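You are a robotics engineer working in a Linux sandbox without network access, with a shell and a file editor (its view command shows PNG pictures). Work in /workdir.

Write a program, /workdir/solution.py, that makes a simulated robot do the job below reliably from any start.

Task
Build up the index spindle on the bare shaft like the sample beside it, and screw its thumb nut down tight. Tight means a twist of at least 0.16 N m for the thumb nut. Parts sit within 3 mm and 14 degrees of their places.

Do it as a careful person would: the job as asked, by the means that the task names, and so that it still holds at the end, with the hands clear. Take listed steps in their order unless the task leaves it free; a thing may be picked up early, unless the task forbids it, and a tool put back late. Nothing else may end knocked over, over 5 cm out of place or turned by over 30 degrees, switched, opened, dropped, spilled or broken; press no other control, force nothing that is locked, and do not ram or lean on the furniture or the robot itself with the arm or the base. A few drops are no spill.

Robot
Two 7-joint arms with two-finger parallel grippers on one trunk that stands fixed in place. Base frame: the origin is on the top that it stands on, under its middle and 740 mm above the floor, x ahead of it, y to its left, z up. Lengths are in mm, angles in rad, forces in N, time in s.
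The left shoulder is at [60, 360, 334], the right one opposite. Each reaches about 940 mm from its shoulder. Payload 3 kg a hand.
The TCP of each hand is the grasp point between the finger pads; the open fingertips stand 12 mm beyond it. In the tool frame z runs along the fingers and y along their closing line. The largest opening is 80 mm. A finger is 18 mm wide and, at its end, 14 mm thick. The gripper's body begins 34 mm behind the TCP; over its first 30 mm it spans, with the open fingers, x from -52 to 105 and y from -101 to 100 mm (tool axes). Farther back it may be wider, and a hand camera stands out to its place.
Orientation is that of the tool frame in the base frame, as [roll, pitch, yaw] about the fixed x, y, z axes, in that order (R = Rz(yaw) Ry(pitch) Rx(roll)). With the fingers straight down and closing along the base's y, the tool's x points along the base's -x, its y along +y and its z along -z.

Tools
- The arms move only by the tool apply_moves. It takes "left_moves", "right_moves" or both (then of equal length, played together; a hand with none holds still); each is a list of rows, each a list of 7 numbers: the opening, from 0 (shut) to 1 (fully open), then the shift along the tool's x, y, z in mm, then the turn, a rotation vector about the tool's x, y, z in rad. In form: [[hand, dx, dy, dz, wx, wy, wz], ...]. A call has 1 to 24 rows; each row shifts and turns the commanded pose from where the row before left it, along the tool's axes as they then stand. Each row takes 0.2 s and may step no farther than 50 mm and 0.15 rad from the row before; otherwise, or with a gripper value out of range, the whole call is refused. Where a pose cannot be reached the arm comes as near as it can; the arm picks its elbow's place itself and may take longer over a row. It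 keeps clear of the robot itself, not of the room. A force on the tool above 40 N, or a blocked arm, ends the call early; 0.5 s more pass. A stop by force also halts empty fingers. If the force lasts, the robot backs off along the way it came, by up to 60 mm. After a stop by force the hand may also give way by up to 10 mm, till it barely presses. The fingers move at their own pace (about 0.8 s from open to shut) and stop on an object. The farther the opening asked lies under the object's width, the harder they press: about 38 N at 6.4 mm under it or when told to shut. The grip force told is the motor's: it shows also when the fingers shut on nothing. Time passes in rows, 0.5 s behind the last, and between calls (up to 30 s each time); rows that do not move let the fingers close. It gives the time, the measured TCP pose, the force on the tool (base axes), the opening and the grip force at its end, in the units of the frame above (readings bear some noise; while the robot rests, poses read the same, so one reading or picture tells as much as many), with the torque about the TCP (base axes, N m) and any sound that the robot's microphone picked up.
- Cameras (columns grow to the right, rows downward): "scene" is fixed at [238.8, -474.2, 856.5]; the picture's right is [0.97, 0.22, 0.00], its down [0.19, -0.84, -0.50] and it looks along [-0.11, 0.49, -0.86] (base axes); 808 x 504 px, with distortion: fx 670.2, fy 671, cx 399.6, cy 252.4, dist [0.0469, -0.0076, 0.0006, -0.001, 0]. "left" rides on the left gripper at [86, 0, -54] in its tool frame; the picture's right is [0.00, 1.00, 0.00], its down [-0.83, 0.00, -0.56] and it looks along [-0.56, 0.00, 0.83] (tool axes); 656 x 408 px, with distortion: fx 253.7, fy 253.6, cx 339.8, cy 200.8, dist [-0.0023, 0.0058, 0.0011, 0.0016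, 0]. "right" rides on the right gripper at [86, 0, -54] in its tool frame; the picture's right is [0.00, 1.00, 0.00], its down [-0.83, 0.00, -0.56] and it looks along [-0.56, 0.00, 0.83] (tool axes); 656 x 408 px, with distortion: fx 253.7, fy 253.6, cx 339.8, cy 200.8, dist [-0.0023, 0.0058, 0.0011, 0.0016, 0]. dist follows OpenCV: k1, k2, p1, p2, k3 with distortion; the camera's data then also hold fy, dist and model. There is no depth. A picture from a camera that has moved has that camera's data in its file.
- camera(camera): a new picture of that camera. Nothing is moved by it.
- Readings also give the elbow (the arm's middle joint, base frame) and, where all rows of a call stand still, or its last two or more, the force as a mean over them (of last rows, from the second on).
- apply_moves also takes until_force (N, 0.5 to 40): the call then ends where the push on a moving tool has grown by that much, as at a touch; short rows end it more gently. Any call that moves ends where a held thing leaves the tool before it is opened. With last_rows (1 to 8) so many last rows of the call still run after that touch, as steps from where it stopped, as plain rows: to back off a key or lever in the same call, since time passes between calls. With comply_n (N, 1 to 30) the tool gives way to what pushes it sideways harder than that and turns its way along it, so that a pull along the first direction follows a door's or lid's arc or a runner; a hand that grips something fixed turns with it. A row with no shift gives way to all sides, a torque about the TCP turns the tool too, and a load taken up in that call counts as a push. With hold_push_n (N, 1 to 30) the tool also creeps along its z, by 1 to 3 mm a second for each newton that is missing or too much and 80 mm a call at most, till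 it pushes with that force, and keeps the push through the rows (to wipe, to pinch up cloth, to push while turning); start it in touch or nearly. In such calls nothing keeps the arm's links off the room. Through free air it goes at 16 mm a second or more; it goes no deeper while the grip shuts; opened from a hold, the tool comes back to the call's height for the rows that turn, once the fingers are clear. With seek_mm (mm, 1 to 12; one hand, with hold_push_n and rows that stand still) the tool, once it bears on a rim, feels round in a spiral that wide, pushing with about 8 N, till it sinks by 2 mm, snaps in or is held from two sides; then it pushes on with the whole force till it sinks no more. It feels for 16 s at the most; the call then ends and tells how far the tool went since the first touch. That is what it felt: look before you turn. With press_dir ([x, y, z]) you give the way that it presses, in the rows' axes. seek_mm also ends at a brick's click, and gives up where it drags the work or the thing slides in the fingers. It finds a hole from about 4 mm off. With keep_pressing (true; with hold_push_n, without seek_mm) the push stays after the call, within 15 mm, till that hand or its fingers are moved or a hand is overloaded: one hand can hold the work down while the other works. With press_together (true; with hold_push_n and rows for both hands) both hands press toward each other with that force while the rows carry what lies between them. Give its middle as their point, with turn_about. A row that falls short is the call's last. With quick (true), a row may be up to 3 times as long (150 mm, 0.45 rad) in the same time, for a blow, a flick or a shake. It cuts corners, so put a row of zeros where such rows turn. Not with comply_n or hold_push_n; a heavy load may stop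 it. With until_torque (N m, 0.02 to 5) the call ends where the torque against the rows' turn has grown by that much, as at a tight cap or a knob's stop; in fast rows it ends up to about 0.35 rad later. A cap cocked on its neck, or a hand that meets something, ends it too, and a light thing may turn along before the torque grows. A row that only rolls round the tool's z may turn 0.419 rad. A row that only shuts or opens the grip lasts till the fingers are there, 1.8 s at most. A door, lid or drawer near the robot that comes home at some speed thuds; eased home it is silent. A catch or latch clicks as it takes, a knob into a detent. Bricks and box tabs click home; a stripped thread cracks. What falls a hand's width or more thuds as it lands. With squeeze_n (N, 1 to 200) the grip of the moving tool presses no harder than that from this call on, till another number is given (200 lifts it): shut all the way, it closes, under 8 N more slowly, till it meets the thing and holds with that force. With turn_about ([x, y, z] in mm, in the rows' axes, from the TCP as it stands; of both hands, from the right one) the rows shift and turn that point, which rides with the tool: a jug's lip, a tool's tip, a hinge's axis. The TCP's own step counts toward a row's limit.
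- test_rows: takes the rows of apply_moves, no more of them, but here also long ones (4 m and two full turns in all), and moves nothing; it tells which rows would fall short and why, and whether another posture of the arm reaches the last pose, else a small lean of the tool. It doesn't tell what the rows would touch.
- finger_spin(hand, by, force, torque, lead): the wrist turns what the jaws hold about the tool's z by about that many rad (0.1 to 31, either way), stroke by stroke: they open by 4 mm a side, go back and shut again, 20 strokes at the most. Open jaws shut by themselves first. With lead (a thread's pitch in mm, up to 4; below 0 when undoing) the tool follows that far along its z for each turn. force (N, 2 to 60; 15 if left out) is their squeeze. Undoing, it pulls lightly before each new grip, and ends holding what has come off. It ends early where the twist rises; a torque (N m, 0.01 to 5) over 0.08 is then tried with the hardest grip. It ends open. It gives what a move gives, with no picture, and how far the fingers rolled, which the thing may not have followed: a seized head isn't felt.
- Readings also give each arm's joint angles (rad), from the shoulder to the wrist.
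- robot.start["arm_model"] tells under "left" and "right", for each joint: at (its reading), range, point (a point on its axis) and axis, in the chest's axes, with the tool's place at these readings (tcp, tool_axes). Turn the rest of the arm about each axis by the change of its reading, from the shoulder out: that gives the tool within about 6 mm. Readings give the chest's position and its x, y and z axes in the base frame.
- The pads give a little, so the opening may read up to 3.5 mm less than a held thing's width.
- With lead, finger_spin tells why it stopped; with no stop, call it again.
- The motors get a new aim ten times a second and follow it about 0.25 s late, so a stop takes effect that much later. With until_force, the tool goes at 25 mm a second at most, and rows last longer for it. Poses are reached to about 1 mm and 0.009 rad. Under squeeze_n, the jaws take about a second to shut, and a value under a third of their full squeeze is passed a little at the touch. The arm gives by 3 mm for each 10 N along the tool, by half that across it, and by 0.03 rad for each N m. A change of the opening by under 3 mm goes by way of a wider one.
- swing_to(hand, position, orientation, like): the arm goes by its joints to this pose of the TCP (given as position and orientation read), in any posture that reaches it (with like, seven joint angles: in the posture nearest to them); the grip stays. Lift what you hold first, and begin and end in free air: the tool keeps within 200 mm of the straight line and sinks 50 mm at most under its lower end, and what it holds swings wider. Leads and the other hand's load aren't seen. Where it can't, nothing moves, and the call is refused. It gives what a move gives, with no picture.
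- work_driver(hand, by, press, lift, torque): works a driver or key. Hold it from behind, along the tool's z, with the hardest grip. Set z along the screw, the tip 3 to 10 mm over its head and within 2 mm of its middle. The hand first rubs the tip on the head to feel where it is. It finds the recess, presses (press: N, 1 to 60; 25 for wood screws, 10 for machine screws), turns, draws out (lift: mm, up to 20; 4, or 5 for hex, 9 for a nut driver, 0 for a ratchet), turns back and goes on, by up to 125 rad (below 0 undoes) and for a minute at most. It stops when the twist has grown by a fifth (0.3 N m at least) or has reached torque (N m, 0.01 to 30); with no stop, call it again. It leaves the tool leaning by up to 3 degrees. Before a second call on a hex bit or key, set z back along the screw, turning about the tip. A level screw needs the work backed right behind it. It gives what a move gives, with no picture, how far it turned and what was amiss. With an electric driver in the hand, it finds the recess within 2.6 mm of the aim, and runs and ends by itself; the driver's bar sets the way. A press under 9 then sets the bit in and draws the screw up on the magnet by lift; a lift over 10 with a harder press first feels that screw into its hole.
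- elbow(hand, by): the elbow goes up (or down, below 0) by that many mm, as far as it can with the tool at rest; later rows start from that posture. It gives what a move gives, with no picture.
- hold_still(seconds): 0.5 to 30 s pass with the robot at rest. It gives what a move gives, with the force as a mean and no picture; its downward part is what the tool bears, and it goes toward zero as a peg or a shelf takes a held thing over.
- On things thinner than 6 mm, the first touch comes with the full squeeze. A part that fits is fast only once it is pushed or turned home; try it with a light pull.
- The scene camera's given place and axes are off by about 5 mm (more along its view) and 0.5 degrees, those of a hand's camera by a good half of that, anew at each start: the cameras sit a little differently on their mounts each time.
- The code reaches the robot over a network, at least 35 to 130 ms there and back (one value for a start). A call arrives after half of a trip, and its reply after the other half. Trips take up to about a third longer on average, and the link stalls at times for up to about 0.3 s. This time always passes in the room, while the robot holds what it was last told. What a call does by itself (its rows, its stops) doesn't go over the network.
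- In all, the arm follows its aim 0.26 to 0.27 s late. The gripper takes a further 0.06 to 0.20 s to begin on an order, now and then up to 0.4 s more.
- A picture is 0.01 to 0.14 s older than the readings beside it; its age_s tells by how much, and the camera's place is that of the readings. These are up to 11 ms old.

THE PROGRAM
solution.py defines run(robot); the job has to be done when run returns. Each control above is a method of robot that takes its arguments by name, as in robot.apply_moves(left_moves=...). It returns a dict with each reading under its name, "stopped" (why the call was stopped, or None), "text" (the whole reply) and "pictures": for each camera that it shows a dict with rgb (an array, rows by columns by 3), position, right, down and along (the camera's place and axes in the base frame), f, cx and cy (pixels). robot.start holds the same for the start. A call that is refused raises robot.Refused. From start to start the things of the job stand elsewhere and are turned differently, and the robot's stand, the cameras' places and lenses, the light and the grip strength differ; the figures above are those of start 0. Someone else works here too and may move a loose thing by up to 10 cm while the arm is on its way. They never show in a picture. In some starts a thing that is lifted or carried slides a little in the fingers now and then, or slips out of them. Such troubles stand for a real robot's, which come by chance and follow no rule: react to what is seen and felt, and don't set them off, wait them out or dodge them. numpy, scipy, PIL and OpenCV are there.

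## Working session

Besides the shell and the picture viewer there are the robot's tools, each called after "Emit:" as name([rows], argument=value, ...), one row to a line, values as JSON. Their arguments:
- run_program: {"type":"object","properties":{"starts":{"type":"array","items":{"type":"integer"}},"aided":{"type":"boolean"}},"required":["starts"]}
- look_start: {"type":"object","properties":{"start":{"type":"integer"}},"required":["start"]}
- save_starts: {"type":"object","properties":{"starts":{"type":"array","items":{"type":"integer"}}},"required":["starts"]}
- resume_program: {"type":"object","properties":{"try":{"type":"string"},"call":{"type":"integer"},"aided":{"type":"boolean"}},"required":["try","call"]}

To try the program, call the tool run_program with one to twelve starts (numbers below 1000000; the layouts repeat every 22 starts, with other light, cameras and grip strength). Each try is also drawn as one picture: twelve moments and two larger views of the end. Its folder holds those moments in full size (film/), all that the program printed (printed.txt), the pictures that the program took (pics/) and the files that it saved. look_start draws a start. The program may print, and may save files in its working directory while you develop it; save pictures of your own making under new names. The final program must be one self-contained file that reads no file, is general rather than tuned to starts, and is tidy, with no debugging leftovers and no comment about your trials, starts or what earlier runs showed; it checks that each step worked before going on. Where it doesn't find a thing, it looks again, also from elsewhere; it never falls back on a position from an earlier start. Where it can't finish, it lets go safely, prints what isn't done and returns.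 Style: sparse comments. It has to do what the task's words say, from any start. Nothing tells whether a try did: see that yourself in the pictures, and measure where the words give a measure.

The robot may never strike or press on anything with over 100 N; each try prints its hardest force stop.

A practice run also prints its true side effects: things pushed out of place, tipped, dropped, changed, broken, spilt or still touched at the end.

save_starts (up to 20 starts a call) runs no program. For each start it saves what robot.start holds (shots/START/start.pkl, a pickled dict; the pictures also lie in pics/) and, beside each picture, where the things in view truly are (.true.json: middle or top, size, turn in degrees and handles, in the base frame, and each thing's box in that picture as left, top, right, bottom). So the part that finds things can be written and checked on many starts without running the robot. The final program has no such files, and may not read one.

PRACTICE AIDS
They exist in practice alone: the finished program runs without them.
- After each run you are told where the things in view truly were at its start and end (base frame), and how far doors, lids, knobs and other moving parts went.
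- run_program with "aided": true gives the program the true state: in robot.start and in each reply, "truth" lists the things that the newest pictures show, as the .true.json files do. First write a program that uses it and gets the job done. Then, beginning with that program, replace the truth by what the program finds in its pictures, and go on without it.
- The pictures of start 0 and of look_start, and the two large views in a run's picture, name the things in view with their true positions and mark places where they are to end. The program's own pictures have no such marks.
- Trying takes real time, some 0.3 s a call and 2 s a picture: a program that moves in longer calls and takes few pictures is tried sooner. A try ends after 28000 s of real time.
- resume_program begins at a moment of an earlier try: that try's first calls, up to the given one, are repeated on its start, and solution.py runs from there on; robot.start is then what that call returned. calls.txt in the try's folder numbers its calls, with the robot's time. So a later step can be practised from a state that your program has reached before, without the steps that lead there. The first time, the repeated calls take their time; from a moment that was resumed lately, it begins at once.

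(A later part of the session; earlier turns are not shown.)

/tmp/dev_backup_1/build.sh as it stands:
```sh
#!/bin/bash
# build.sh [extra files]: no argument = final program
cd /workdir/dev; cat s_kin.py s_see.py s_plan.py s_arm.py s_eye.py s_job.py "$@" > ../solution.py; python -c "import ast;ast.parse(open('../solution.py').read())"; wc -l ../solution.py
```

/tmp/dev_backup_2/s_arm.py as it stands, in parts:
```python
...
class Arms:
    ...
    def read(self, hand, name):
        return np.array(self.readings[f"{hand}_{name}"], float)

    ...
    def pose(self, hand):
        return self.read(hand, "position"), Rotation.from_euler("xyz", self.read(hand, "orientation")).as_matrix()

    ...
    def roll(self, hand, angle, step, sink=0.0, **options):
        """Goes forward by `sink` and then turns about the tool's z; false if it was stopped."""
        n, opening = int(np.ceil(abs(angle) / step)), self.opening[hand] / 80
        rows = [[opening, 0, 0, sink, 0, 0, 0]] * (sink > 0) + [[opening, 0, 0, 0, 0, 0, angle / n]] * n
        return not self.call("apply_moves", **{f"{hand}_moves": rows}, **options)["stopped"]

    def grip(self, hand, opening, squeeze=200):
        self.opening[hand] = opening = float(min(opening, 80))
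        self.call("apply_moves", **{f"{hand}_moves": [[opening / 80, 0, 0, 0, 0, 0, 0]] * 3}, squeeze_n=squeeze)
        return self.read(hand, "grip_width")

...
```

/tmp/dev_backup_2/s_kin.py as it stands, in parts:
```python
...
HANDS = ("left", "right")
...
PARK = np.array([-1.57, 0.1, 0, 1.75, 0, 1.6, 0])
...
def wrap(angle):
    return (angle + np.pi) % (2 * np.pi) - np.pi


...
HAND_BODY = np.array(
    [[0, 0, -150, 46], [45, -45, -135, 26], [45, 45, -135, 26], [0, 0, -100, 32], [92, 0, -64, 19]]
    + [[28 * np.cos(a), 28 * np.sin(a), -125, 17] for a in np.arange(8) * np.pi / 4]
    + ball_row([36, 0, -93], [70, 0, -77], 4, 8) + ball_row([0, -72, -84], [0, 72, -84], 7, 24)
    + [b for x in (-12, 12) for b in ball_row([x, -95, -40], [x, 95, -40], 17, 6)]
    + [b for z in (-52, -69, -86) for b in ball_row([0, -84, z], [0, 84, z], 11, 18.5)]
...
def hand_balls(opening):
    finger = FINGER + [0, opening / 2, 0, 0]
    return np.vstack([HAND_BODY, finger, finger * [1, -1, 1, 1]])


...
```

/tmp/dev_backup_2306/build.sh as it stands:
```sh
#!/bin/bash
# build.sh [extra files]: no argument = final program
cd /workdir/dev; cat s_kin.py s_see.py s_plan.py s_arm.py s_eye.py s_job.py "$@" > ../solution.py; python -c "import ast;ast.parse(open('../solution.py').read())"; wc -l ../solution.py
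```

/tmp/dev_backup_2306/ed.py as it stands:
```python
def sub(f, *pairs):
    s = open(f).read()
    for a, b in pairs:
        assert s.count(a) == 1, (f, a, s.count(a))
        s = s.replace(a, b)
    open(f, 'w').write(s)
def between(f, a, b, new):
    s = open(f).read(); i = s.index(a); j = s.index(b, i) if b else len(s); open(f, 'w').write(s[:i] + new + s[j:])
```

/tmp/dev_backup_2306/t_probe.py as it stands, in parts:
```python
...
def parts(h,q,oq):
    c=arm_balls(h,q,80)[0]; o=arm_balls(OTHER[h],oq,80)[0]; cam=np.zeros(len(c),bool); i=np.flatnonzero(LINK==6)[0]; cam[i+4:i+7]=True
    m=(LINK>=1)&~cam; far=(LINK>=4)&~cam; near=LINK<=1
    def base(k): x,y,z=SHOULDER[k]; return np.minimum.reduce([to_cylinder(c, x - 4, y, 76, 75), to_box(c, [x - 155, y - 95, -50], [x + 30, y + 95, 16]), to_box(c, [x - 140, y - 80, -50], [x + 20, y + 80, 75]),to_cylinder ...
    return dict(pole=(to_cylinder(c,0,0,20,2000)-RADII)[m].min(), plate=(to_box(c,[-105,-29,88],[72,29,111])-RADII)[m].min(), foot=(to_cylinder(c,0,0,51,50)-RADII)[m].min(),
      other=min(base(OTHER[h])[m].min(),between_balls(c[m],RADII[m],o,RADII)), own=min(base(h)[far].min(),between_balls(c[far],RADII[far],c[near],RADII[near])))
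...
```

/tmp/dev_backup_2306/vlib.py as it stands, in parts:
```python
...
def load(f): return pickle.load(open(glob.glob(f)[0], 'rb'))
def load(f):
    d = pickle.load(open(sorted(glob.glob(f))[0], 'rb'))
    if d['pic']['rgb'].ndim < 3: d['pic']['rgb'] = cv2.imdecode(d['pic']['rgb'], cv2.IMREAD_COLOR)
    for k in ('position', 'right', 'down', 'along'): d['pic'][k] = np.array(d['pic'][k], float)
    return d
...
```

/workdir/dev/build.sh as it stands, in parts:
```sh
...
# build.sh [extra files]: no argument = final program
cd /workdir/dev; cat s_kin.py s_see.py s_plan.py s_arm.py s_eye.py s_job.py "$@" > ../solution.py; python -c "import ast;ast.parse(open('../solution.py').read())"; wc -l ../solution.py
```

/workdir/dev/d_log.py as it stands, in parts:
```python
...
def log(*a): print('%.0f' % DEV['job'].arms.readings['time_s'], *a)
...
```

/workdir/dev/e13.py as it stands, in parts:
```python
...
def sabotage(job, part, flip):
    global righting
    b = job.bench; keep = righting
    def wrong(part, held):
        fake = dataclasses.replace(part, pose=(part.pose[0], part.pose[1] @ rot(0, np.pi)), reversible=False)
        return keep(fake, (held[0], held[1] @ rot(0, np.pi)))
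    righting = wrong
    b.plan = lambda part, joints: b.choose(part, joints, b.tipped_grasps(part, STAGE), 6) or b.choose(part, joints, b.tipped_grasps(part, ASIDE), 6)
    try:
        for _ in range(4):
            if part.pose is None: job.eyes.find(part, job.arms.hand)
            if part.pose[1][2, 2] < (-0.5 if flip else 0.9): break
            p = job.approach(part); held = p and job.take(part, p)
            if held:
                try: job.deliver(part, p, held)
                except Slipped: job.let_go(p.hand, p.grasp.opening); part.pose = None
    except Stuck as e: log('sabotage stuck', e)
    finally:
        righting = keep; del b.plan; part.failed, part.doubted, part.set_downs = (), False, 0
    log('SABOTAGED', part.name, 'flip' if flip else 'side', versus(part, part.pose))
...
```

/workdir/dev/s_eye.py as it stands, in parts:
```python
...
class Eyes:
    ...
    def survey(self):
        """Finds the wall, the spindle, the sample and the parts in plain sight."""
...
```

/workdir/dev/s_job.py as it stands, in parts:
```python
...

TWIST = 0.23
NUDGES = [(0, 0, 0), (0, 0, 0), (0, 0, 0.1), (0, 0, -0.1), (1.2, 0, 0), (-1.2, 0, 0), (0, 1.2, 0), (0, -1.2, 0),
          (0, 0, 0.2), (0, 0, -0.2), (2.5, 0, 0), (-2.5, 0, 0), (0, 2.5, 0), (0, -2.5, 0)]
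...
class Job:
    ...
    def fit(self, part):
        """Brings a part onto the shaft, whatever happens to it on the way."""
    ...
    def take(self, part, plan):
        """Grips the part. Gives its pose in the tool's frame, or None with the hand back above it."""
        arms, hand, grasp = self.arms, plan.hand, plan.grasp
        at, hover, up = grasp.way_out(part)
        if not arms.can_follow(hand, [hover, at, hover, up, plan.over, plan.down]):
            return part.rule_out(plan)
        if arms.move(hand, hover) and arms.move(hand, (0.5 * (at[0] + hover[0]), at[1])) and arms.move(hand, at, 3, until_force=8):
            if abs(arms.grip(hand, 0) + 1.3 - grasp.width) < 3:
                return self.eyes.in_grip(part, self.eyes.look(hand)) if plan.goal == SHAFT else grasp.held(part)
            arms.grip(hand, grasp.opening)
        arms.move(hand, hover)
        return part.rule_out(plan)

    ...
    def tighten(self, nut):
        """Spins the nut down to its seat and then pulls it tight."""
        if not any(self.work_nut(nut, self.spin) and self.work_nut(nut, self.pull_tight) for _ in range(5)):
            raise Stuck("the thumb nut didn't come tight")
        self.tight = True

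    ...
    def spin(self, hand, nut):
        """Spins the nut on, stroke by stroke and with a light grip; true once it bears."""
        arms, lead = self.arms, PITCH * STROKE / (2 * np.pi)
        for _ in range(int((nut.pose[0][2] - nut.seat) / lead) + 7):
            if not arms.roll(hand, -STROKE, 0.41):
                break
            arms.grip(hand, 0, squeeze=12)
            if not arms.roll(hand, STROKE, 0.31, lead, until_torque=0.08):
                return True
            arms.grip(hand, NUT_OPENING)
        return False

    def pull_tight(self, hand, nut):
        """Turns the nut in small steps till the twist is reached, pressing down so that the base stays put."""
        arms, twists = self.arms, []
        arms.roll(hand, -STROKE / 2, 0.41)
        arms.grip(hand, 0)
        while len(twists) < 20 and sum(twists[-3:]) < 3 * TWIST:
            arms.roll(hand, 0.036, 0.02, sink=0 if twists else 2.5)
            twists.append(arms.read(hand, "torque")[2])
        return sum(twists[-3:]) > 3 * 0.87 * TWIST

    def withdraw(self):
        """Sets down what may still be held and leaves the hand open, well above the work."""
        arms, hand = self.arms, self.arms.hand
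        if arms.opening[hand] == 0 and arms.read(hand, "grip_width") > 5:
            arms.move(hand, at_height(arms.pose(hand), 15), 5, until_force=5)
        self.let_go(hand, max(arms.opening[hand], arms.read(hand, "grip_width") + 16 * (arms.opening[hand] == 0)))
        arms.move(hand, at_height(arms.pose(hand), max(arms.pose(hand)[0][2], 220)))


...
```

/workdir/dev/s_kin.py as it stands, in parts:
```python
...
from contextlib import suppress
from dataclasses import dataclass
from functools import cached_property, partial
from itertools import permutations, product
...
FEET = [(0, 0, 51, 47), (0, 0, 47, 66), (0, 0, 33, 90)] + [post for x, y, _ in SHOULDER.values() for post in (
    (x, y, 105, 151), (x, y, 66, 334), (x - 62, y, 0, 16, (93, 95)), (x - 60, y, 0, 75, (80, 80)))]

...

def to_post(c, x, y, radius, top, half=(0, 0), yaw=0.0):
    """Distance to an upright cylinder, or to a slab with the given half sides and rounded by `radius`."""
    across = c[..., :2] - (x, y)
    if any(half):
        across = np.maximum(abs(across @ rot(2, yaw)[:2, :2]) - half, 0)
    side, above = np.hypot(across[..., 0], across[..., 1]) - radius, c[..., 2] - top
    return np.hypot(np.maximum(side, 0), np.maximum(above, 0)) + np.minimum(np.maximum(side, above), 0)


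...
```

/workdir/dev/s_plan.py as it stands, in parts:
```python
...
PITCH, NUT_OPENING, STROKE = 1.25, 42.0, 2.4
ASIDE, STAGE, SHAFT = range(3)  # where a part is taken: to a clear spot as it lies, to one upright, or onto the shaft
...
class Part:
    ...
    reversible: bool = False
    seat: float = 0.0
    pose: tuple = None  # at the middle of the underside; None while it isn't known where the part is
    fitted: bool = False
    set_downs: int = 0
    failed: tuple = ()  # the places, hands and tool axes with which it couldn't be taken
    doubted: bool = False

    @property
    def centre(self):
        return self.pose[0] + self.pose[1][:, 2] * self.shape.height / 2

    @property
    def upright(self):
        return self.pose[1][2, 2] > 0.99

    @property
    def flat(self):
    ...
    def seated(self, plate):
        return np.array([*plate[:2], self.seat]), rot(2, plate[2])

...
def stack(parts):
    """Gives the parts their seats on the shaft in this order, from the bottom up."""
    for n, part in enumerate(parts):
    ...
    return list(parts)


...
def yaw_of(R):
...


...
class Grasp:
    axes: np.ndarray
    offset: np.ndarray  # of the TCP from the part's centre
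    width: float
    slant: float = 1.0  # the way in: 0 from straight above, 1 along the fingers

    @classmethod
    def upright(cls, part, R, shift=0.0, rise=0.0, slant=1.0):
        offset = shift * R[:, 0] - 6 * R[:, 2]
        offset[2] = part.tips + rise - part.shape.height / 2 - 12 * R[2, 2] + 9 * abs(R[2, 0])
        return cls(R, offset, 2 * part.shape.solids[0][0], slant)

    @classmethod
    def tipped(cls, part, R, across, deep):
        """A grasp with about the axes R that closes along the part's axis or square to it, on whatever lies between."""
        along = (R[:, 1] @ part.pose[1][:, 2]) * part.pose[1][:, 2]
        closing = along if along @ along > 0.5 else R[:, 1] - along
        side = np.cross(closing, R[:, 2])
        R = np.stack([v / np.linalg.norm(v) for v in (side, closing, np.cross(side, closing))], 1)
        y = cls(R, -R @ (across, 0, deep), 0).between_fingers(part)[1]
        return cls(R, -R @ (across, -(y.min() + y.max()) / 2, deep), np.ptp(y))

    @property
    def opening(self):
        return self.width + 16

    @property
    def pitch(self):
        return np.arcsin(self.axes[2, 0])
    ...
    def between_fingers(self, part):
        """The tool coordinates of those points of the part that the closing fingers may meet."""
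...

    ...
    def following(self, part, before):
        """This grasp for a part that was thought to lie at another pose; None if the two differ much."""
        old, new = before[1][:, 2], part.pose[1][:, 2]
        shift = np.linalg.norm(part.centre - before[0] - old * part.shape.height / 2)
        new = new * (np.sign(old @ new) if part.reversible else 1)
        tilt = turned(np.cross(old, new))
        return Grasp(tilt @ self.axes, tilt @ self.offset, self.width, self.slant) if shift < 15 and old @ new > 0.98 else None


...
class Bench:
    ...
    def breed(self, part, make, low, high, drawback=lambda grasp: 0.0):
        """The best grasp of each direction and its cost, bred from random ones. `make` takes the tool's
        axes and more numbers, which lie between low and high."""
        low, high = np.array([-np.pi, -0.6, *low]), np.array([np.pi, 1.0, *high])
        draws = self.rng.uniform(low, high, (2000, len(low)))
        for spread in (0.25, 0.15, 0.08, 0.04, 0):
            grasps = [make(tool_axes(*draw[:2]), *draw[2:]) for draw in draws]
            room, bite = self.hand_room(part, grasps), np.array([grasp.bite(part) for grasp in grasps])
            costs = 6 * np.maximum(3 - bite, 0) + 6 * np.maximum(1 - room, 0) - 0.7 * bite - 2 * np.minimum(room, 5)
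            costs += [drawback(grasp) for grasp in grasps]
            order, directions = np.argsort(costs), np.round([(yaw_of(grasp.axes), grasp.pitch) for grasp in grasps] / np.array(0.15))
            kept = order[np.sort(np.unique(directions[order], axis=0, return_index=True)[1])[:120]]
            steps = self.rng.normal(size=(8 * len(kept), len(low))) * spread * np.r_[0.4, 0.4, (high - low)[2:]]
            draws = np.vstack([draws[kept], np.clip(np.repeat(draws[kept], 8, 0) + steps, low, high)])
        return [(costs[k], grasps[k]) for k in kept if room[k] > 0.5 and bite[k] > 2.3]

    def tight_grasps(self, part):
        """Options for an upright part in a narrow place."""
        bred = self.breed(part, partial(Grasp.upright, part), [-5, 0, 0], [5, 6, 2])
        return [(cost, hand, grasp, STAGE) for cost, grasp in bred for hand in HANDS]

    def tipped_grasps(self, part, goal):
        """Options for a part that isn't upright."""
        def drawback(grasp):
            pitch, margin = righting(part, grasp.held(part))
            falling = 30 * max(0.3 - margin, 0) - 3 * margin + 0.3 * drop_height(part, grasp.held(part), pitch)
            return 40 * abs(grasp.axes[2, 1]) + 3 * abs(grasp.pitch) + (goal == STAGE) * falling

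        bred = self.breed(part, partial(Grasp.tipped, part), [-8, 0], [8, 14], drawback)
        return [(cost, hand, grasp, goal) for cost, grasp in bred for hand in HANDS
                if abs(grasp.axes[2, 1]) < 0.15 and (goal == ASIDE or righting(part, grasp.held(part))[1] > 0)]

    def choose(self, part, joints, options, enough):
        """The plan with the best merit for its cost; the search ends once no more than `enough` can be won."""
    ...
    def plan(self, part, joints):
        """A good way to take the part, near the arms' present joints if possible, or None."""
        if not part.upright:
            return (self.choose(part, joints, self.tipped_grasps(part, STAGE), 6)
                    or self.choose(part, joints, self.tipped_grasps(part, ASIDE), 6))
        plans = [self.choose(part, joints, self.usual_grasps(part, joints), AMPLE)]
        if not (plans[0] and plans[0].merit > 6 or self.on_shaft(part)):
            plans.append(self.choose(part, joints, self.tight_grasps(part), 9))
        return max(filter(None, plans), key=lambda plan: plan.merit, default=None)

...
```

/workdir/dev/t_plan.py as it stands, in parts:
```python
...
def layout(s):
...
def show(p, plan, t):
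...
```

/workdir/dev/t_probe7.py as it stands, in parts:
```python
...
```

```bash
cd /workdir/dev; tail -2 /tmp/mc1.txt /tmp/mc2.txt; cd ../runs; for s in 033_start44 033_start53 033_start56 030_start64 030_start65 033_start55; do echo $s; grep "spindle True" $s/trace.txt | awk '{printf "%s:%s%s/%s ", $1, $5, $6, $7} END {print ""}'; done; grep -A60 "FITTED thumb" 033_start44/trace.txt | cut -c1-200 | tail -32
```

```text
033_start44
183.3:[154.91,-0.08]/179.8 201.1:[154.76,-0.01]/179.8 227.2:[154.72,-0.29]/179.8 241.9:[154.95,-0.11]/179.9 297.4:[154.65,-0.05]/179.9 311.7:[154.97,-0.46]/179.9 340.2:[154.74,-0.29]/180.1 353.2:[154.48,-0.11]/179.9 376.1:[154.74,-0.32]/179.9 386.0:[154.56,-0.29]/180.0 547.5:[151.88,-1.53]/175.9 586.0:[151.71,-1.54]/175.7 
033_start53
85.8:[154.78,-0.03]/179.9 101.5:[154.89,0.09]/179.9 223.5:[155.03,-0.11]/180.0 238.4:[154.86,-0.43]/179.9 295.9:[154.74,-0.06]/180.0 314.0:[154.98,0.14]/179.9 334.5:[154.83,-0.14]/179.9 348.3:[154.93,-0.1]/179.9 413.6:[154.74,-0.25]/179.9 423.4:[155.09,-0.26]/180.0 598.7:[154.42,2.49]/177.4 632.5:[153.67,3.25]/176.1 
033_start56
137.1:[154.97,-0.03]/180.0 151.7:[154.81,-0.13]/180.0 273.9:[154.96,0.21]/180.0 288.0:[155.01,0.03]/180.1 309.1:[154.65,0.07]/180.0 322.9:[154.9,-0.02]/180.1 352.2:[155.04,-0.14]/179.9 364.5:[154.94,-0.65]/179.9 384.6:[154.71,-0.25]/180.0 393.4:[154.89,-0.58]/179.8 537.9:[155.15,-0.75]/179.1 572.0:[154.3,-1.87]/177.2 
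030_start64
210.7:[154.64,100.01]/180.0 225.9:[155.1,99.78]/180.0 263.1:[154.94,100.22]/180.0 279.3:[154.72,100.12]/180.0 374.7:[155.01,100.12]/180.0 393.6:[155.13,100.05]/180.0 425.5:[155.02,99.99]/180.0 438.9:[154.89,100.06]/180.1 461.7:[154.9,99.86]/180.0 470.9:[154.94,99.8]/180.0 625.3:[156.92,101.0]/177.6 646.9:[156.8,100.96]/177.6 
030_start65
86.5:[154.92,99.63]/179.8 101.0:[154.86,99.82]/180.0 166.0:[154.86,99.95]/179.9 181.4:[155.23,99.95]/179.9 385.4:[155.2,99.98]/179.9 399.8:[155.03,99.98]/179.9 425.2:[155.01,100.11]/179.9 437.7:[154.71,100.14]/179.9 570.1:[154.79,100.04]/180.0 580.0:[155.26,100.02]/179.9 731.8:[155.86,100.58]/178.8 753.4:[155.78,100.71]/178.7 
033_start55
139.4:[154.5,-0.14]/180.1 154.1:[154.87,0.07]/180.2 187.4:[154.96,0.02]/180.2 202.6:[154.79,-0.04]/180.1 224.1:[154.68,-0.2]/180.2 241.8:[154.82,-0.34]/180.2 297.8:[154.86,-0.06]/180.0 310.9:[154.94,-0.0]/180.0 365.8:[154.54,-0.27]/180.1 381.4:[155.33,0.08]/180.3 552.2:[154.15,1.13]/178.4 582.2:[153.92,1.33]/178.3 
386.0 FITTED thumb nut [154.6  -0.3 105.1] t0 y180 err [-0.4 -0.3  0.1] y-0 T0
412.6   roll True [155.3  -0.1 120.4] yaw -0.00 [2.07, -0.07, -0.79, 2.82, -0.15, 0.38, 1.42] [ 5.8 -1.7  1.1] [-0.03, -0.05, 0.03] 27.8 9.6
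421.3   roll True [155.5  -0.1 119.7] yaw -0.01 [2.07, -0.07, -0.79, 2.81, -0.14, 0.38, 1.42] [ 4.2 -2.1  0.6] [0.01, -0.02, -0.05] 27.4 10.3
430.2   roll True [154.3  -0.1 119.2] yaw -0.00 [2.09, -0.07, -0.81, 2.81, -0.15, 0.38, 1.42] [ 4.4 -3.2  2.1] [0.04, -0.1, 0.01] 26.8 11.0
438.8   roll True [155.   -0.1 119.4] yaw -0.01 [2.02, -0.06, -0.74, 2.81, -0.14, 0.38, 1.42] [ 6.1 -2.4  2.4] [-0.01, -0.06, -0.02] 27.6 9.8
448.2   roll True [154.9  -0.2 118.5] yaw -0.00 [2.04, -0.06, -0.75, 2.82, -0.13, 0.37, 1.41] [ 6.1 -1.8  1.8] [-0.01, -0.08, -0.02] 26.9 10.6
456.8   roll True [155.3  -0.2 118.2] yaw -0.00 [1.92, -0.05, -0.62, 2.81, -0.11, 0.38, 1.4] [ 4.8 -2.7  1.2] [-0.02, -0.03, 0.0] 27.6 10.2
465.6   roll True [154.2  -0.2 117.4] yaw -0.01 [1.68, -0.04, -0.38, 2.82, -0.06, 0.37, 1.37] [ 4.7 -3.4  2.1] [0.02, -0.08, 0.03] 26.9 10.9
473.9   roll True [155.4  -0.3 116.6] yaw -0.01 [1.48, -0.04, -0.18, 2.81, -0.04, 0.37, 1.35] [ 5.  -4.4  1.9] [-0.02, 0.01, 0.01] 27.9 10.8
481.9   roll True [154.5   0.1 115.8] yaw -0.01 [1.32, -0.04, -0.01, 2.81, -0.02, 0.37, 1.34] [ 4.1 -5.  -0.3] [0.04, -0.05, -0.01] 26.9 10.6
491.2   roll True [155.2  -0.2 116.5] yaw -0.01 [1.18, -0.04, 0.13, 2.82, 0.0, 0.36, 1.32] [ 4.2 -1.5 -0.1] [0.01, -0.05, 0.03] 27.5 10.7
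500.3   roll True [154.9  -0.6 114.7] yaw -0.01 [1.08, -0.03, 0.24, 2.82, -0.0, 0.36, 1.33] [ 4.2 -4.1 -0.2] [0.08, -0.01, 0.0] 26.9 10.0
509.1   roll True [154.3  -0.8 114.1] yaw -0.00 [1.0, -0.03, 0.32, 2.82, 0.02, 0.36, 1.31] [ 1.2 -4.9  0.6] [0.05, -0.01, 0.0] 27.4 10.5
517.5   roll True [154.3  -0.9 114. ] yaw -0.00 [0.93, -0.03, 0.39, 2.82, 0.02, 0.36, 1.31] [-2.1 -6.9  3.2] [-0.14, 0.02, 0.0] 26.7 10.4
525.7   roll True [154.6  -0.7 112.9] yaw -0.01 [0.88, -0.03, 0.44, 2.82, 0.03, 0.35, 1.3] [ 4.2 -6.1  1. ] [-0.03, -0.02, 0.01] 27.6 9.9
534.2   roll True [154.4  -0.8 112.9] yaw -0.01 [0.83, -0.03, 0.49, 2.82, 0.02, 0.36, 1.31] [ 4.5 -5.8  1.2] [0.01, -0.01, 0.03] 27.1 10.0
540.5 apply_moves stopped: stopped in row 9 (right hand): the torque grew by the amount asked; the commanded pose is now the measured one sound: None
543.0   roll False [154.9  -0.5 113.1] yaw 0.29 [0.8, -0.03, 0.52, 2.81, 0.03, 0.36, 1.01] [-0.2 -3.2 -0.1] [0.04, 0.0, -0.01] 26.7 11.1
547.5 look 36 inspect right [153.5   1.6 158.7]
547.5   spindle True 3 [151.88, -1.53] 175.9 [152.0, -2.0, 56.0] -94.0
547.5   on shaft thumb nut True [151.9  -1.5  97.7] t0 y175 err [-0.1  0.5 -0.3] y-0 T0 0.83
586.0 look 37 inspect right [152.8  -2.  158.2]
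586.0   spindle True 3 [151.71, -1.54] 175.7 [152.0, -2.0, 56.0] -94.0
586.0   on shaft thumb nut True [151.7  -1.5  97.6] t0 y175 err [-0.3  0.5 -0.4] y-0 T0 0.85tail: option used in invalid context -- 2
```

```bash
cd /workdir/dev; for f in /tmp/mc1.txt /tmp/mc2.txt; do tail -n 2 $f; done; cat > e15.py <<'E'


def build(self):
    self.eyes.survey(); nut = self.bench.parts[-1]; self.fit(nut); self.tighten(nut)
Job.build = build
def spin(self, hand, nut):
    arms, lead = self.arms, PITCH * STROKE / (2 * np.pi)
    for n in range(int((nut.pose[0][2] - nut.seat) / lead) + 7):
        if not arms.roll(hand, -STROKE, 0.41):
            break
        arms.grip(hand, 0, squeeze=12); f0 = arms.read(hand, 'ft_force'); p0 = arms.pose(hand)
        r = arms.roll(hand, STROKE, 0.31, lead, until_torque=0.08, comply_n=1.5); p, R = arms.pose(hand)
        if n % 2 == 0 or not r: log(n, f0, p0[0], '->', arms.read(hand, 'ft_force'), p, 'yaw %.2f' % wrap(yaw_of(R) - yaw_of(p0[1])), 'tilt', R[:2, 2] * 57.3, r)
        if not r: return True
        arms.grip(hand, NUT_OPENING)
    return False
Job.spin = spin
E
./build.sh d_log.py e15.py
```

```text
250 74 15 by 100.0 disc [ 168.49 -328.43] NONE easy 0 r_arm 113 r_post 369
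total 250 74
240 68 11 by 0.0 flag [185.69 294.56] NONE easy 0 r_arm 142 r_post 348
total 275 80
1800 ../solution.py
```

Emit:
run_program(starts=[44,53,64], aided=true)

```text
start 44: the program ran to its end; ended at 278 s after 165 calls; force stops 0; side effects: none; picture: runs/034_start44/film.png
truly, at the start (base frame, mm): toothed pulley middle [57.0, -216.0, 10.0], turned -58.0 degrees; slotted disc middle [145.0, -199.0, 7.0], turned -67.0 degrees; shaft spacer middle [285.0, 166.0, 7.0], turned 31.0 degrees; sensor flag middle [96.0, 197.0, 7.0], turned 161.0 degrees; thumb nut middle [199.0, 137.0, 7.0], turned 13.0 degrees; spindle base middle [155.0, 0.0, 56.0], turned -90.0 degrees
truly, at the end (base frame, mm): toothed pulley middle [57.0, -216.0, 10.0], turned -58.0 degrees; slotted disc middle [145.0, -199.0, 7.0], turned -67.0 degrees; shaft spacer middle [285.0, 166.0, 7.0], turned 31.0 degrees; sensor flag middle [96.0, 197.0, 7.0], turned 161.0 degrees; thumb nut middle [156.0, 0.0, 105.0], turned 19.0 degrees; spindle base middle [156.0, 0.0, 56.0], turned -91.0 degrees
47 survey [154.9  -0. ] 180.0 [254.7 259.8] 446.0 pdsft missing []
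126 0 [ 3.7 -1.4  1.1] [156.   -1.5 118.4] -> [-2.1  5.  -1.1] [153.9  -0.5 118.5] yaw -2.40 tilt [-0.   0.2] True
143 2 [-3.8  0.4  1. ] [155.6   0.4 119.1] -> [-1.3 -1.5  0.7] [155.6   0.2 118.8] yaw -2.40 tilt [-0.2  0.2] True
159 4 [ 2.4  2.2 -1. ] [155.4   0.3 119. ] -> [ 0.1 -0.6  0.5] [155.7   0.2 118.5] yaw -2.41 tilt [-0.1 -0.1] True
175 6 [-0.4  0.   1.2] [155.2   0.8 119. ] -> [ 0.3  0.2 -0.5] [156.    0.3 118.4] yaw -2.40 tilt [ 0.  -0.1] True
191 8 [ 0.4  0.5 -0.1] [155.3   0.5 118.6] -> [0.9 0.  0.1] [155.5   0.4 118.1] yaw -2.40 tilt [-0.1  0.1] True
207 10 [-1.3 -2.4  0.3] [156.1  -0.  116.2] -> [-1.   1.1 -0.6] [155.1   0.4 116. ] yaw -2.40 tilt [-0.1  0.1] True
223 12 [0.2 0.1 0.4] [155.5   0.5 117.1] -> [0.1 0.  0.2] [155.8   0.3 116.6] yaw -2.40 tilt [-0.1 -0.1] True
239 14 [ 0.3 -0.3 -0.1] [155.9   0.1 117.6] -> [-0.5  0.6 -0.6] [155.3   0.3 117.1] yaw -2.40 tilt [-0.1 -0.1] True
246 15 [-0.2 -0.3 -0.2] [155.5   0.3 117.5] -> [ 0.1 -0.1  0.6] [155.2   0.4 117.2] yaw -2.11 tilt [-0.1 -0.1] False
269  twists True [0.15, 0.21, 0.21, 0.27, 0.3] grip 26.7
274 TIGHT [155.6   0.1  97.1] t0 y180 err [-0.4  0.1 -0.9] y-0 T0
Not done: the pulley isn't on the shaft, the disc isn't on the shaft, the spacer isn't on the shaft, the flag isn't on the shaft.

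start 53: the program ran to its end; ended at 291 s after 173 calls; force stops 0; side effects: none; picture: runs/034_start53/film.png
truly, at the start (base frame, mm): toothed pulley middle [128.0, 197.0, 10.0], turned -130.0 degrees; slotted disc middle [104.0, -209.0, 7.0], turned -14.0 degrees; shaft spacer middle [245.0, 149.0, 7.0], turned 57.0 degrees; sensor flag middle [266.0, 39.0, 7.0], turned -89.0 degrees; thumb nut middle [302.0, -21.0, 7.0], turned -113.0 degrees; spindle base middle [155.0, 0.0, 56.0], turned -90.0 degrees
truly, at the end (base frame, mm): toothed pulley middle [128.0, 197.0, 10.0], turned -130.0 degrees; slotted disc middle [104.0, -209.0, 7.0], turned -14.0 degrees; shaft spacer middle [245.0, 149.0, 7.0], turned 57.0 degrees; sensor flag middle [266.0, 39.0, 7.0], turned -89.0 degrees; thumb nut middle [155.0, 0.0, 105.0], turned -28.0 degrees; spindle base middle [155.0, 0.0, 56.0], turned -91.0 degrees
47 survey [154.7  -0.1] 180.0 [254.7 259.8] 446.0 pdsft missing []
96  start nut True tries 1 seeks 1
125 0 [1.8 4.6 0.2] [154.5  -0.  119.7] -> [-0.9 -1.8 -0.1] [156.6  -0.  118.9] yaw -2.40 tilt [-0. -0.] True
141 2 [ 1.5  4.8 -0.2] [155.9  -0.3 118.9] -> [-0.4  0.8  0.1] [154.7   0.1 118.6] yaw -2.40 tilt [0.2 0.1] True
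157 4 [-0.4  0.   0.7] [155.3   0.2 117.8] -> [0.  0.5 0.5] [155.3   0.2 117.3] yaw -2.40 tilt [0.1 0.1] True
173 6 [1.7 3.6 0.7] [155.4   0.  117. ] -> [-0.5 -0.1  0.5] [155.2   0.1 116.6] yaw -2.40 tilt [0.2 0.1] True
189 8 [-0.2  0.6  0.5] [155.5  -0.1 116.5] -> [1.3 0.  0.3] [155.    0.1 116. ] yaw -2.40 tilt [0.1 0. ] True
205 10 [0.4 0.7 0.1] [155.5   0.1 115.6] -> [-0.5 -0.1  0.5] [155.4   0.1 115.1] yaw -2.40 tilt [0.2 0.2] True
222 12 [ 0.  -0.2  0.1] [155.7  -0.2 116.3] -> [ 0.   0.6 -0.7] [155.1  -0.  116. ] yaw -2.39 tilt [-0.   0.2] True
240 14 [-3.   0.8  0.1] [154.7   0.6 114.7] -> [ 0.5 -4.2  1.3] [156.6   0.1 113.9] yaw -2.40 tilt [ 0.2 -0.3] True
248 15 [-2.3 -0.9  1. ] [154.5   0.9 113. ] -> [0.3 0.1 1.4] [155.9   0.7 113.2] yaw -1.56 tilt [-0.  0.] False
280  twists True [0.02, 0.03, 0.02, 0.06, 0.1, 0.12, 0.11, 0.16, 0.2, 0.18, 0.22, 0.25, 0.2, 0.31] grip 25.3
286 TIGHT [155.   -0.   97.4] t0 y180 err [-0.  -0.  -0.6] y-0 T0
Not done: the pulley isn't on the shaft, the disc isn't on the shaft, the spacer isn't on the shaft, the flag isn't on the shaft.

start 64: the program ran to its end; ended at 264 s after 156 calls; force stops 0; side effects: none; picture: runs/034_start64/film.png
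truly, at the start (base frame, mm): toothed pulley middle [120.0, -210.0, 10.0], turned -8.0 degrees; slotted disc middle [179.0, -86.0, 7.0], turned -10.0 degrees; shaft spacer middle [68.0, 67.0, 7.0], turned -48.0 degrees; sensor flag middle [235.0, -2.0, 7.0], turned 128.0 degrees; thumb nut middle [158.0, 218.0, 7.0], turned 11.0 degrees; spindle base middle [155.0, 100.0, 56.0], turned -90.0 degrees
truly, at the end (base frame, mm): slotted disc middle [179.0, -86.0, 7.0], turned -10.0 degrees; shaft spacer middle [68.0, 67.0, 7.0], turned -48.0 degrees; sensor flag middle [235.0, -2.0, 7.0], turned 128.0 degrees; thumb nut middle [155.0, 100.0, 105.0], turned 17.0 degrees; spindle base middle [155.0, 100.0, 56.0], turned -91.0 degrees
47 survey [154.9 100. ] 180.0 [254.8 359.9] 446.0 pdsft missing []
106 0 [ 0.7  0.8 -0.4] [156.3  98.6 118.8] -> [-2.4  4.4  0.7] [153.4 100.  118.5] yaw -2.41 tilt [-0.4  0.1] True
123 2 [-3.2 -2.1  0.6] [154.2 100.9 119.1] -> [ 1.6 -4.2 -0.4] [156.2  99.9 118.6] yaw -2.41 tilt [-0.1  0.3] True
140 4 [-0.4  0.9 -1.1] [155.   99.7 120. ] -> [ 1.8  0.9 -0.7] [155.3  99.8 118.8] yaw -2.40 tilt [-0.1  0.5] True
156 6 [ 0.  -0.8  0.1] [154.6 100.3 118.6] -> [2.2 0.4 0.4] [155.9  99.9 117.9] yaw -2.41 tilt [-0.3  0.4] True
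173 8 [-0.1  3.1  0.4] [154.6 100.3 118.7] -> [ 2.8  0.9 -0.3] [155.5 100.  117.8] yaw -2.41 tilt [0.1 0.4] True
190 10 [-3.6 -2.6 -0.1] [154.6 100.4 118.9] -> [ 3.4 -2.7 -0.4] [155.5 100.  118.4] yaw -2.41 tilt [0.  0.2] True
208 12 [0.4 0.5 0.1] [155.1  99.8 119.3] -> [-0.1  1.7  0.5] [154.7  99.9 118.3] yaw -2.41 tilt [-0.1  0.5] True
224 14 [0.  0.3 0.6] [154.9 100.  118.9] -> [-0.5  0.2 -0.2] [155.2  99.9 118.4] yaw -2.40 tilt [-0.1  0.4] True
232 15 [-0.6  0.1 -0.9] [154.5 100.3 118.3] -> [ 0.5 -0.9  0.6] [155.5  99.9 117.9] yaw -2.14 tilt [-0.   0.5] False
254  twists True [0.18, 0.26, 0.23, 0.25] grip 36.4
259 TIGHT [155.2  99.9  97.2] t0 y179 err [ 0.2 -0.1 -0.8] y-0 T0
Not done: the pulley isn't on the shaft, the disc isn't on the shaft, the spacer isn't on the shaft, the flag isn't on the shaft.
```

```bash
cd /workdir/dev; cat > t_probe9.py <<'E'
exec(open('t_probe7.py').read().split('for d in D:\n    B')[0])
np.set_printoptions(suppress=True, precision=1, linewidth=220)
def ring_d(c, r=105, lo=31, hi=151):
    side = np.hypot(c[..., 0] - 60, c[..., 1] - 360) - r; ax = np.maximum(c[..., 2] - hi, lo - c[..., 2])
    return np.hypot(np.maximum(side, 0), np.maximum(ax, 0)) + np.minimum(np.maximum(side, ax), 0)
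rows = []
for d in D:
    B = hand_balls(d['opening']); c = d['p'] + B[:, :3] @ d['R'].T; room = ring_d(c) - B[:, 3]; k = room.argmin()
    rows.append((tuple(B[k].round()) if k < len(HAND_BODY) else 'finger', room[k], d['R'].T @ -d['d']))
G = collections.defaultdict(list)
for k, r, u in rows: G[k if k == 'finger' else (float(k[0]), float(abs(k[1])), float(k[2]), float(k[3]))].append(r)
for k, v in sorted(G.items(), key=lambda kv: -len(kv[1])): print(k, len(v), np.percentile(v, [0, 10, 50, 90, 100]))
cam = [(r, u) for k, r, u in rows if k != 'finger' and k[0] == 92]
for r, u in sorted(cam, key=lambda x: np.arctan2(x[1][2], x[1][0]))[::3]: print('%.1f' % r, u * 100)
E
python t_probe9.py
```

```text
Counter({("the arm would meet the robot's body", 80): 249, ("the arm would meet the robot's body", 0): 243, ('joint 6 at its end (1 is at the shoulder)', 80): 1, ('joint 5 at its end (1 is at the shoulder)', 80): 1, ('the arm would meet the other arm', 80): 1, ('joint 5 at its end (1 is at the shoulder)', 0): 1, ('joint 2, 6 at its end (1 is at the shoulder)', 0): 1, ('the arm would meet the other arm', 0): 1})
finger 282 [-2.1 -0.4  2.4  4.1 12.6]
(92.0, 0.0, -64.0, 19.0) 62 [-6.6 -5.  -2.4 -0.1 14.2]
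(-45.0, 10.0, -52.0, 9.0) 59 [-1.1 -0.1  1.   2.4  3.3]
(-12.0, 95.0, -40.0, 6.0) 56 [-6.2 -5.4 -3.8 -0.7  2.3]
(12.0, 95.0, -40.0, 6.0) 24 [-6.3 -5.4 -3.7  2.7 40.9]
(-12.0, 83.0, -40.0, 6.0) 4 [-2.6 -2.5 -2.  -1.6 -1.5]
(0.0, 84.0, -52.0, 18.0) 3 [-4.  -3.8 -3.2 -0.4  0.2]
(0.0, 84.0, -69.0, 18.0) 1 [4. 4. 4. 4. 4.]
(-12.0, 71.0, -40.0, 6.0) 1 [0.7 0.7 0.7 0.7 0.7]
-0.6 [61.  75.2 25. ]
-2.0 [66.  66.9 34.2]
-4.4 [ 81.3 -20.6  54.5]
-0.9 [53.9 74.2 39.9]
-1.7 [57.9 68.1 44.9]
-4.1 [77.5  8.9 62.6]
-2.7 [ 70.8 -38.7  59.1]
-2.4 [ 57.1 -66.7  47.9]
-1.7 [68.2 41.2 60.4]
-4.8 [69.3 28.8 66.1]
-1.1 [69.3  6.3 71.8]
-4.2 [ 65.2 -31.1  69.1]
-3.2 [67.4 -3.6 73.8]
-4.6 [64.  29.4 71. ]
-5.7 [60.8 36.1 70.7]
-0.1 [45.8 70.  54.8]
-1.3 [63.2  9.5 76.9]
-3.6 [57.7 31.  75.6]
-1.0 [ 55.1 -36.5  75.1]
-3.7 [54.1 24.5 80.4]
-2.9 [ 50.9 -18.8  84. ]
```

```bash
cd /workdir/dev; cat > /tmp/p3.py <<'E'
import sys; sys.path.insert(0,'/workdir/dev')
from ed import *
sub('s_kin.py',
("from dataclasses import dataclass\n", "from dataclasses import dataclass, replace\n"),
("    (x, y, 105, 151), (x, y, 66, 334), (x - 62, y, 0, 16, (93, 95)), (x - 60, y, 0, 75, (80, 80)))]",
 "    (x, y, 102, 151, (0, 0), 0, 33), (x, y, 76, 140), (x, y, 66, 334), (x - 62, y, 0, 16, (93, 95)), (x - 60, y, 0, 75, (80, 80)))]"),
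("def to_post(c, x, y, radius, top, half=(0, 0), yaw=0.0):", "def to_post(c, x, y, radius, top, half=(0, 0), yaw=0.0, bottom=-1e3):"),
("    side, above = np.hypot(across[..., 0], across[..., 1]) - radius, c[..., 2] - top\n",
 "    side, above = np.hypot(across[..., 0], across[..., 1]) - radius, np.maximum(c[..., 2] - top, bottom - c[..., 2])\n"))
between('s_plan.py', "    @classmethod\n    def tipped(", "    @property\n    def opening", '''    @classmethod
    def around(cls, part, R, across, deep):
        """A grasp with the axes R on whatever of the part lies between the fingers."""
        y = cls(R, -R @ (across, 0, deep), 0).between_fingers(part)[1]
        return cls(R, -R @ (across, -(y.min() + y.max()) / 2, deep), np.ptp(y))

    @classmethod
    def aligned(cls, part, R, across, deep):
        """The same, with the axes turned so that the fingers close along the part's axis or square to it."""
        along = (R[:, 1] @ part.pose[1][:, 2]) * part.pose[1][:, 2]
        closing = along if along @ along > 0.5 else R[:, 1] - along
        side = np.cross(closing, R[:, 2])
        return cls.around(part, np.stack([v / np.linalg.norm(v) for v in (side, closing, np.cross(side, closing))], 1), across, deep)

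''')
sub('s_plan.py',
("""        return Grasp(tilt @ self.axes, tilt @ self.offset, self.width, self.slant) if shift < 15 and old @ new > 0.98 else None
""", """        return replace(self, axes=tilt @ self.axes, offset=tilt @ self.offset) if shift < 15 and old @ new > 0.98 else None


class RoughGrasp(Grasp):
    \"\"\"A grasp askew to the part, which may turn between the fingers as they shut.\"\"\"

    def bite(self, part):
        x, _, z = -self.offset @ self.axes
        return 6 - max(abs(x), abs(z - 3.5)) if self.between_fingers(part)[2].min() > -30 else -2
"""),
("np.array([np.pi, 1.0, *high])", "np.array([np.pi, 1.05, *high])"),
("[-5, 0, 0], [5, 6, 2])", "[-9, 0, 0], [9, 6, 2])"),
("    def tipped_grasps(self, part, goal):", "    def tipped_grasps(self, part, goal, make):"),
("partial(Grasp.tipped, part)", "partial(make, part)"),
("""            return (self.choose(part, joints, self.tipped_grasps(part, STAGE), 6)
                    or self.choose(part, joints, self.tipped_grasps(part, ASIDE), 6))
""", """            kinds = (STAGE, Grasp.aligned), (ASIDE, Grasp.aligned), (ASIDE, RoughGrasp.around)
            return next(filter(None, (self.choose(part, joints, self.tipped_grasps(part, *kind), 6) for kind in kinds)), None)
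"""))
sub('s_job.py',
("            if abs(arms.grip(hand, 0) + 1.3 - grasp.width) < 3:\n", "            width = arms.grip(hand, 0) + 1.3\n            if abs(width - grasp.width) < 3 or plan.goal == ASIDE and width > 8:\n"),
("""            if not arms.roll(hand, -STROKE, 0.41):
                break
            arms.grip(hand, 0, squeeze=12)
            if not arms.roll(hand, STROKE, 0.31, lead, until_torque=0.08):
""", """            if not arms.roll(hand, -STROKE, 0.41, sink=lead):
                break
            arms.grip(hand, 0, squeeze=12)
            if not arms.roll(hand, STROKE, 0.31, until_torque=0.08, comply_n=1.5):
"""),
('"""Spins the nut on, stroke by stroke and with a light grip; true once it bears."""', '"""Spins the nut on with a light grip that gives way sideways, so that the base stays put; true once it bears."""'),
)
between('s_job.py', "    def pull_tight(", "    def withdraw(", '''    def pull_tight(self, hand, nut):
        """Turns the nut in small steps, pressing down on it; true once the twist is reached beyond the readings' noise."""
        arms, twists = self.arms, []
        arms.roll(hand, -STROKE / 2, 0.41)
        arms.grip(hand, 0, comply_n=1.5)
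        while len(twists) < 24:
            arms.roll(hand, 0.036, 0.02, sink=0 if twists else 2.5)
            twists.append(arms.read(hand, "torque")[2])
            if any(np.mean(twists[-n:]) - 3.5 * TORQUE_NOISE / np.sqrt(n) > TWIST for n in range(1, len(twists) + 1)):
                return True
        return False

''')
sub('s_job.py', ("TWIST = 0.23\n", "TWIST, TORQUE_NOISE = 0.185, 0.02\n"))
sub('s_arm.py', ("    def grip(self, hand, opening, squeeze=200):", "    def grip(self, hand, opening, squeeze=200, **options):"), ("squeeze_n=squeeze)", "squeeze_n=squeeze, **options)"))
sub('e13.py', ("b.tipped_grasps(part, STAGE), 6)", "b.tipped_grasps(part, STAGE, Grasp.aligned), 6)"), ("b.tipped_grasps(part, ASIDE), 6)", "b.tipped_grasps(part, ASIDE, Grasp.aligned), 6)"))
E
python /tmp/p3.py; cat > t_mc2.py <<'E'
from t_mc import *
for s, k, pose in pickle.load(open('/tmp/mc%s.pkl' % sys.argv[1], 'rb')):
    b = layout(s) or layout(s + 22); p = b.parts[k]
    for q in b.parts[:k]: q.pose = q.seated(b.spindle)
    p.pose = pose; t = time.time(); plan = b.plan(p, {h: PARK.copy() for h in HANDS}); c = pose[0]
    print(s, 'by', b.spindle[1], show(p, plan, t), 'r_arm %.0f' % np.hypot(c[0] - 60, abs(c[1]) - 360), 'hand options', len(b.tight_grasps(p)) // 2, plan and 'bite %.1f' % plan.grasp.bite(p), flush=True)
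E
export OMP_NUM_THREADS=1; (timeout 560 python t_mc2.py 1 > /tmp/a1.txt 2>&1 &); timeout 560 python t_mc2.py 2 > /tmp/a2.txt 2>&1; sleep 10; cat /tmp/a1.txt /tmp/a2.txt
```

```text
1 by 0.0 thum [  65. -247.] r m3 p1.01 ST 7s r_arm 113 hand options 20 bite 3.4
0 by 0.0 flag [142.27 277.08] NONE r_arm 117 hand options 0 None
3 by 100.0 spac [ 99. 254.] l m3 p1.01 ST 6s r_arm 113 hand options 5 bite 3.2
21 by 100.0 spacer [107.25 277.68] NONE r_arm 95 hand options 0 None
11 by 0.0 flag [136.53 275.  ] NONE r_arm 114 hand options 0 None
21 by 100.0 spac [-30. 237.] l m3 p0.65 ST 17s r_arm 153 hand options 79 bite 3.2
2 by 50.0 spac [123. 262.] r m7 p-0.56 ST 6s r_arm 117 hand options 18 bite 3.7
5 by 0.0 flag [-11. 234.] l m5 p0.91 ST 13s r_arm 144 hand options 65 bite 6.2
5 by 0.0 spacer [174.69 306.31] NONE r_arm 127 hand options 0 None
5 by 0.0 spacer [181.45 325.17] NONE r_arm 126 hand options 0 None
15 by 100.0 disc [ 167. -336.] l m1 p1.03 ST 6s r_arm 110 hand options 7 bite 3.0
21 by 100.0 thum [  57. -247.] l m6 p-0.57 ST 6s r_arm 113 hand options 16 bite 2.9
4 by 100.0 pulley [116.49 275.21] NONE r_arm 102 hand options 0 None
11 by 0.0 flag [186. 295.] r m2 p-0.19 ST 6s r_arm 142 hand options 1 bite 3.0
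```

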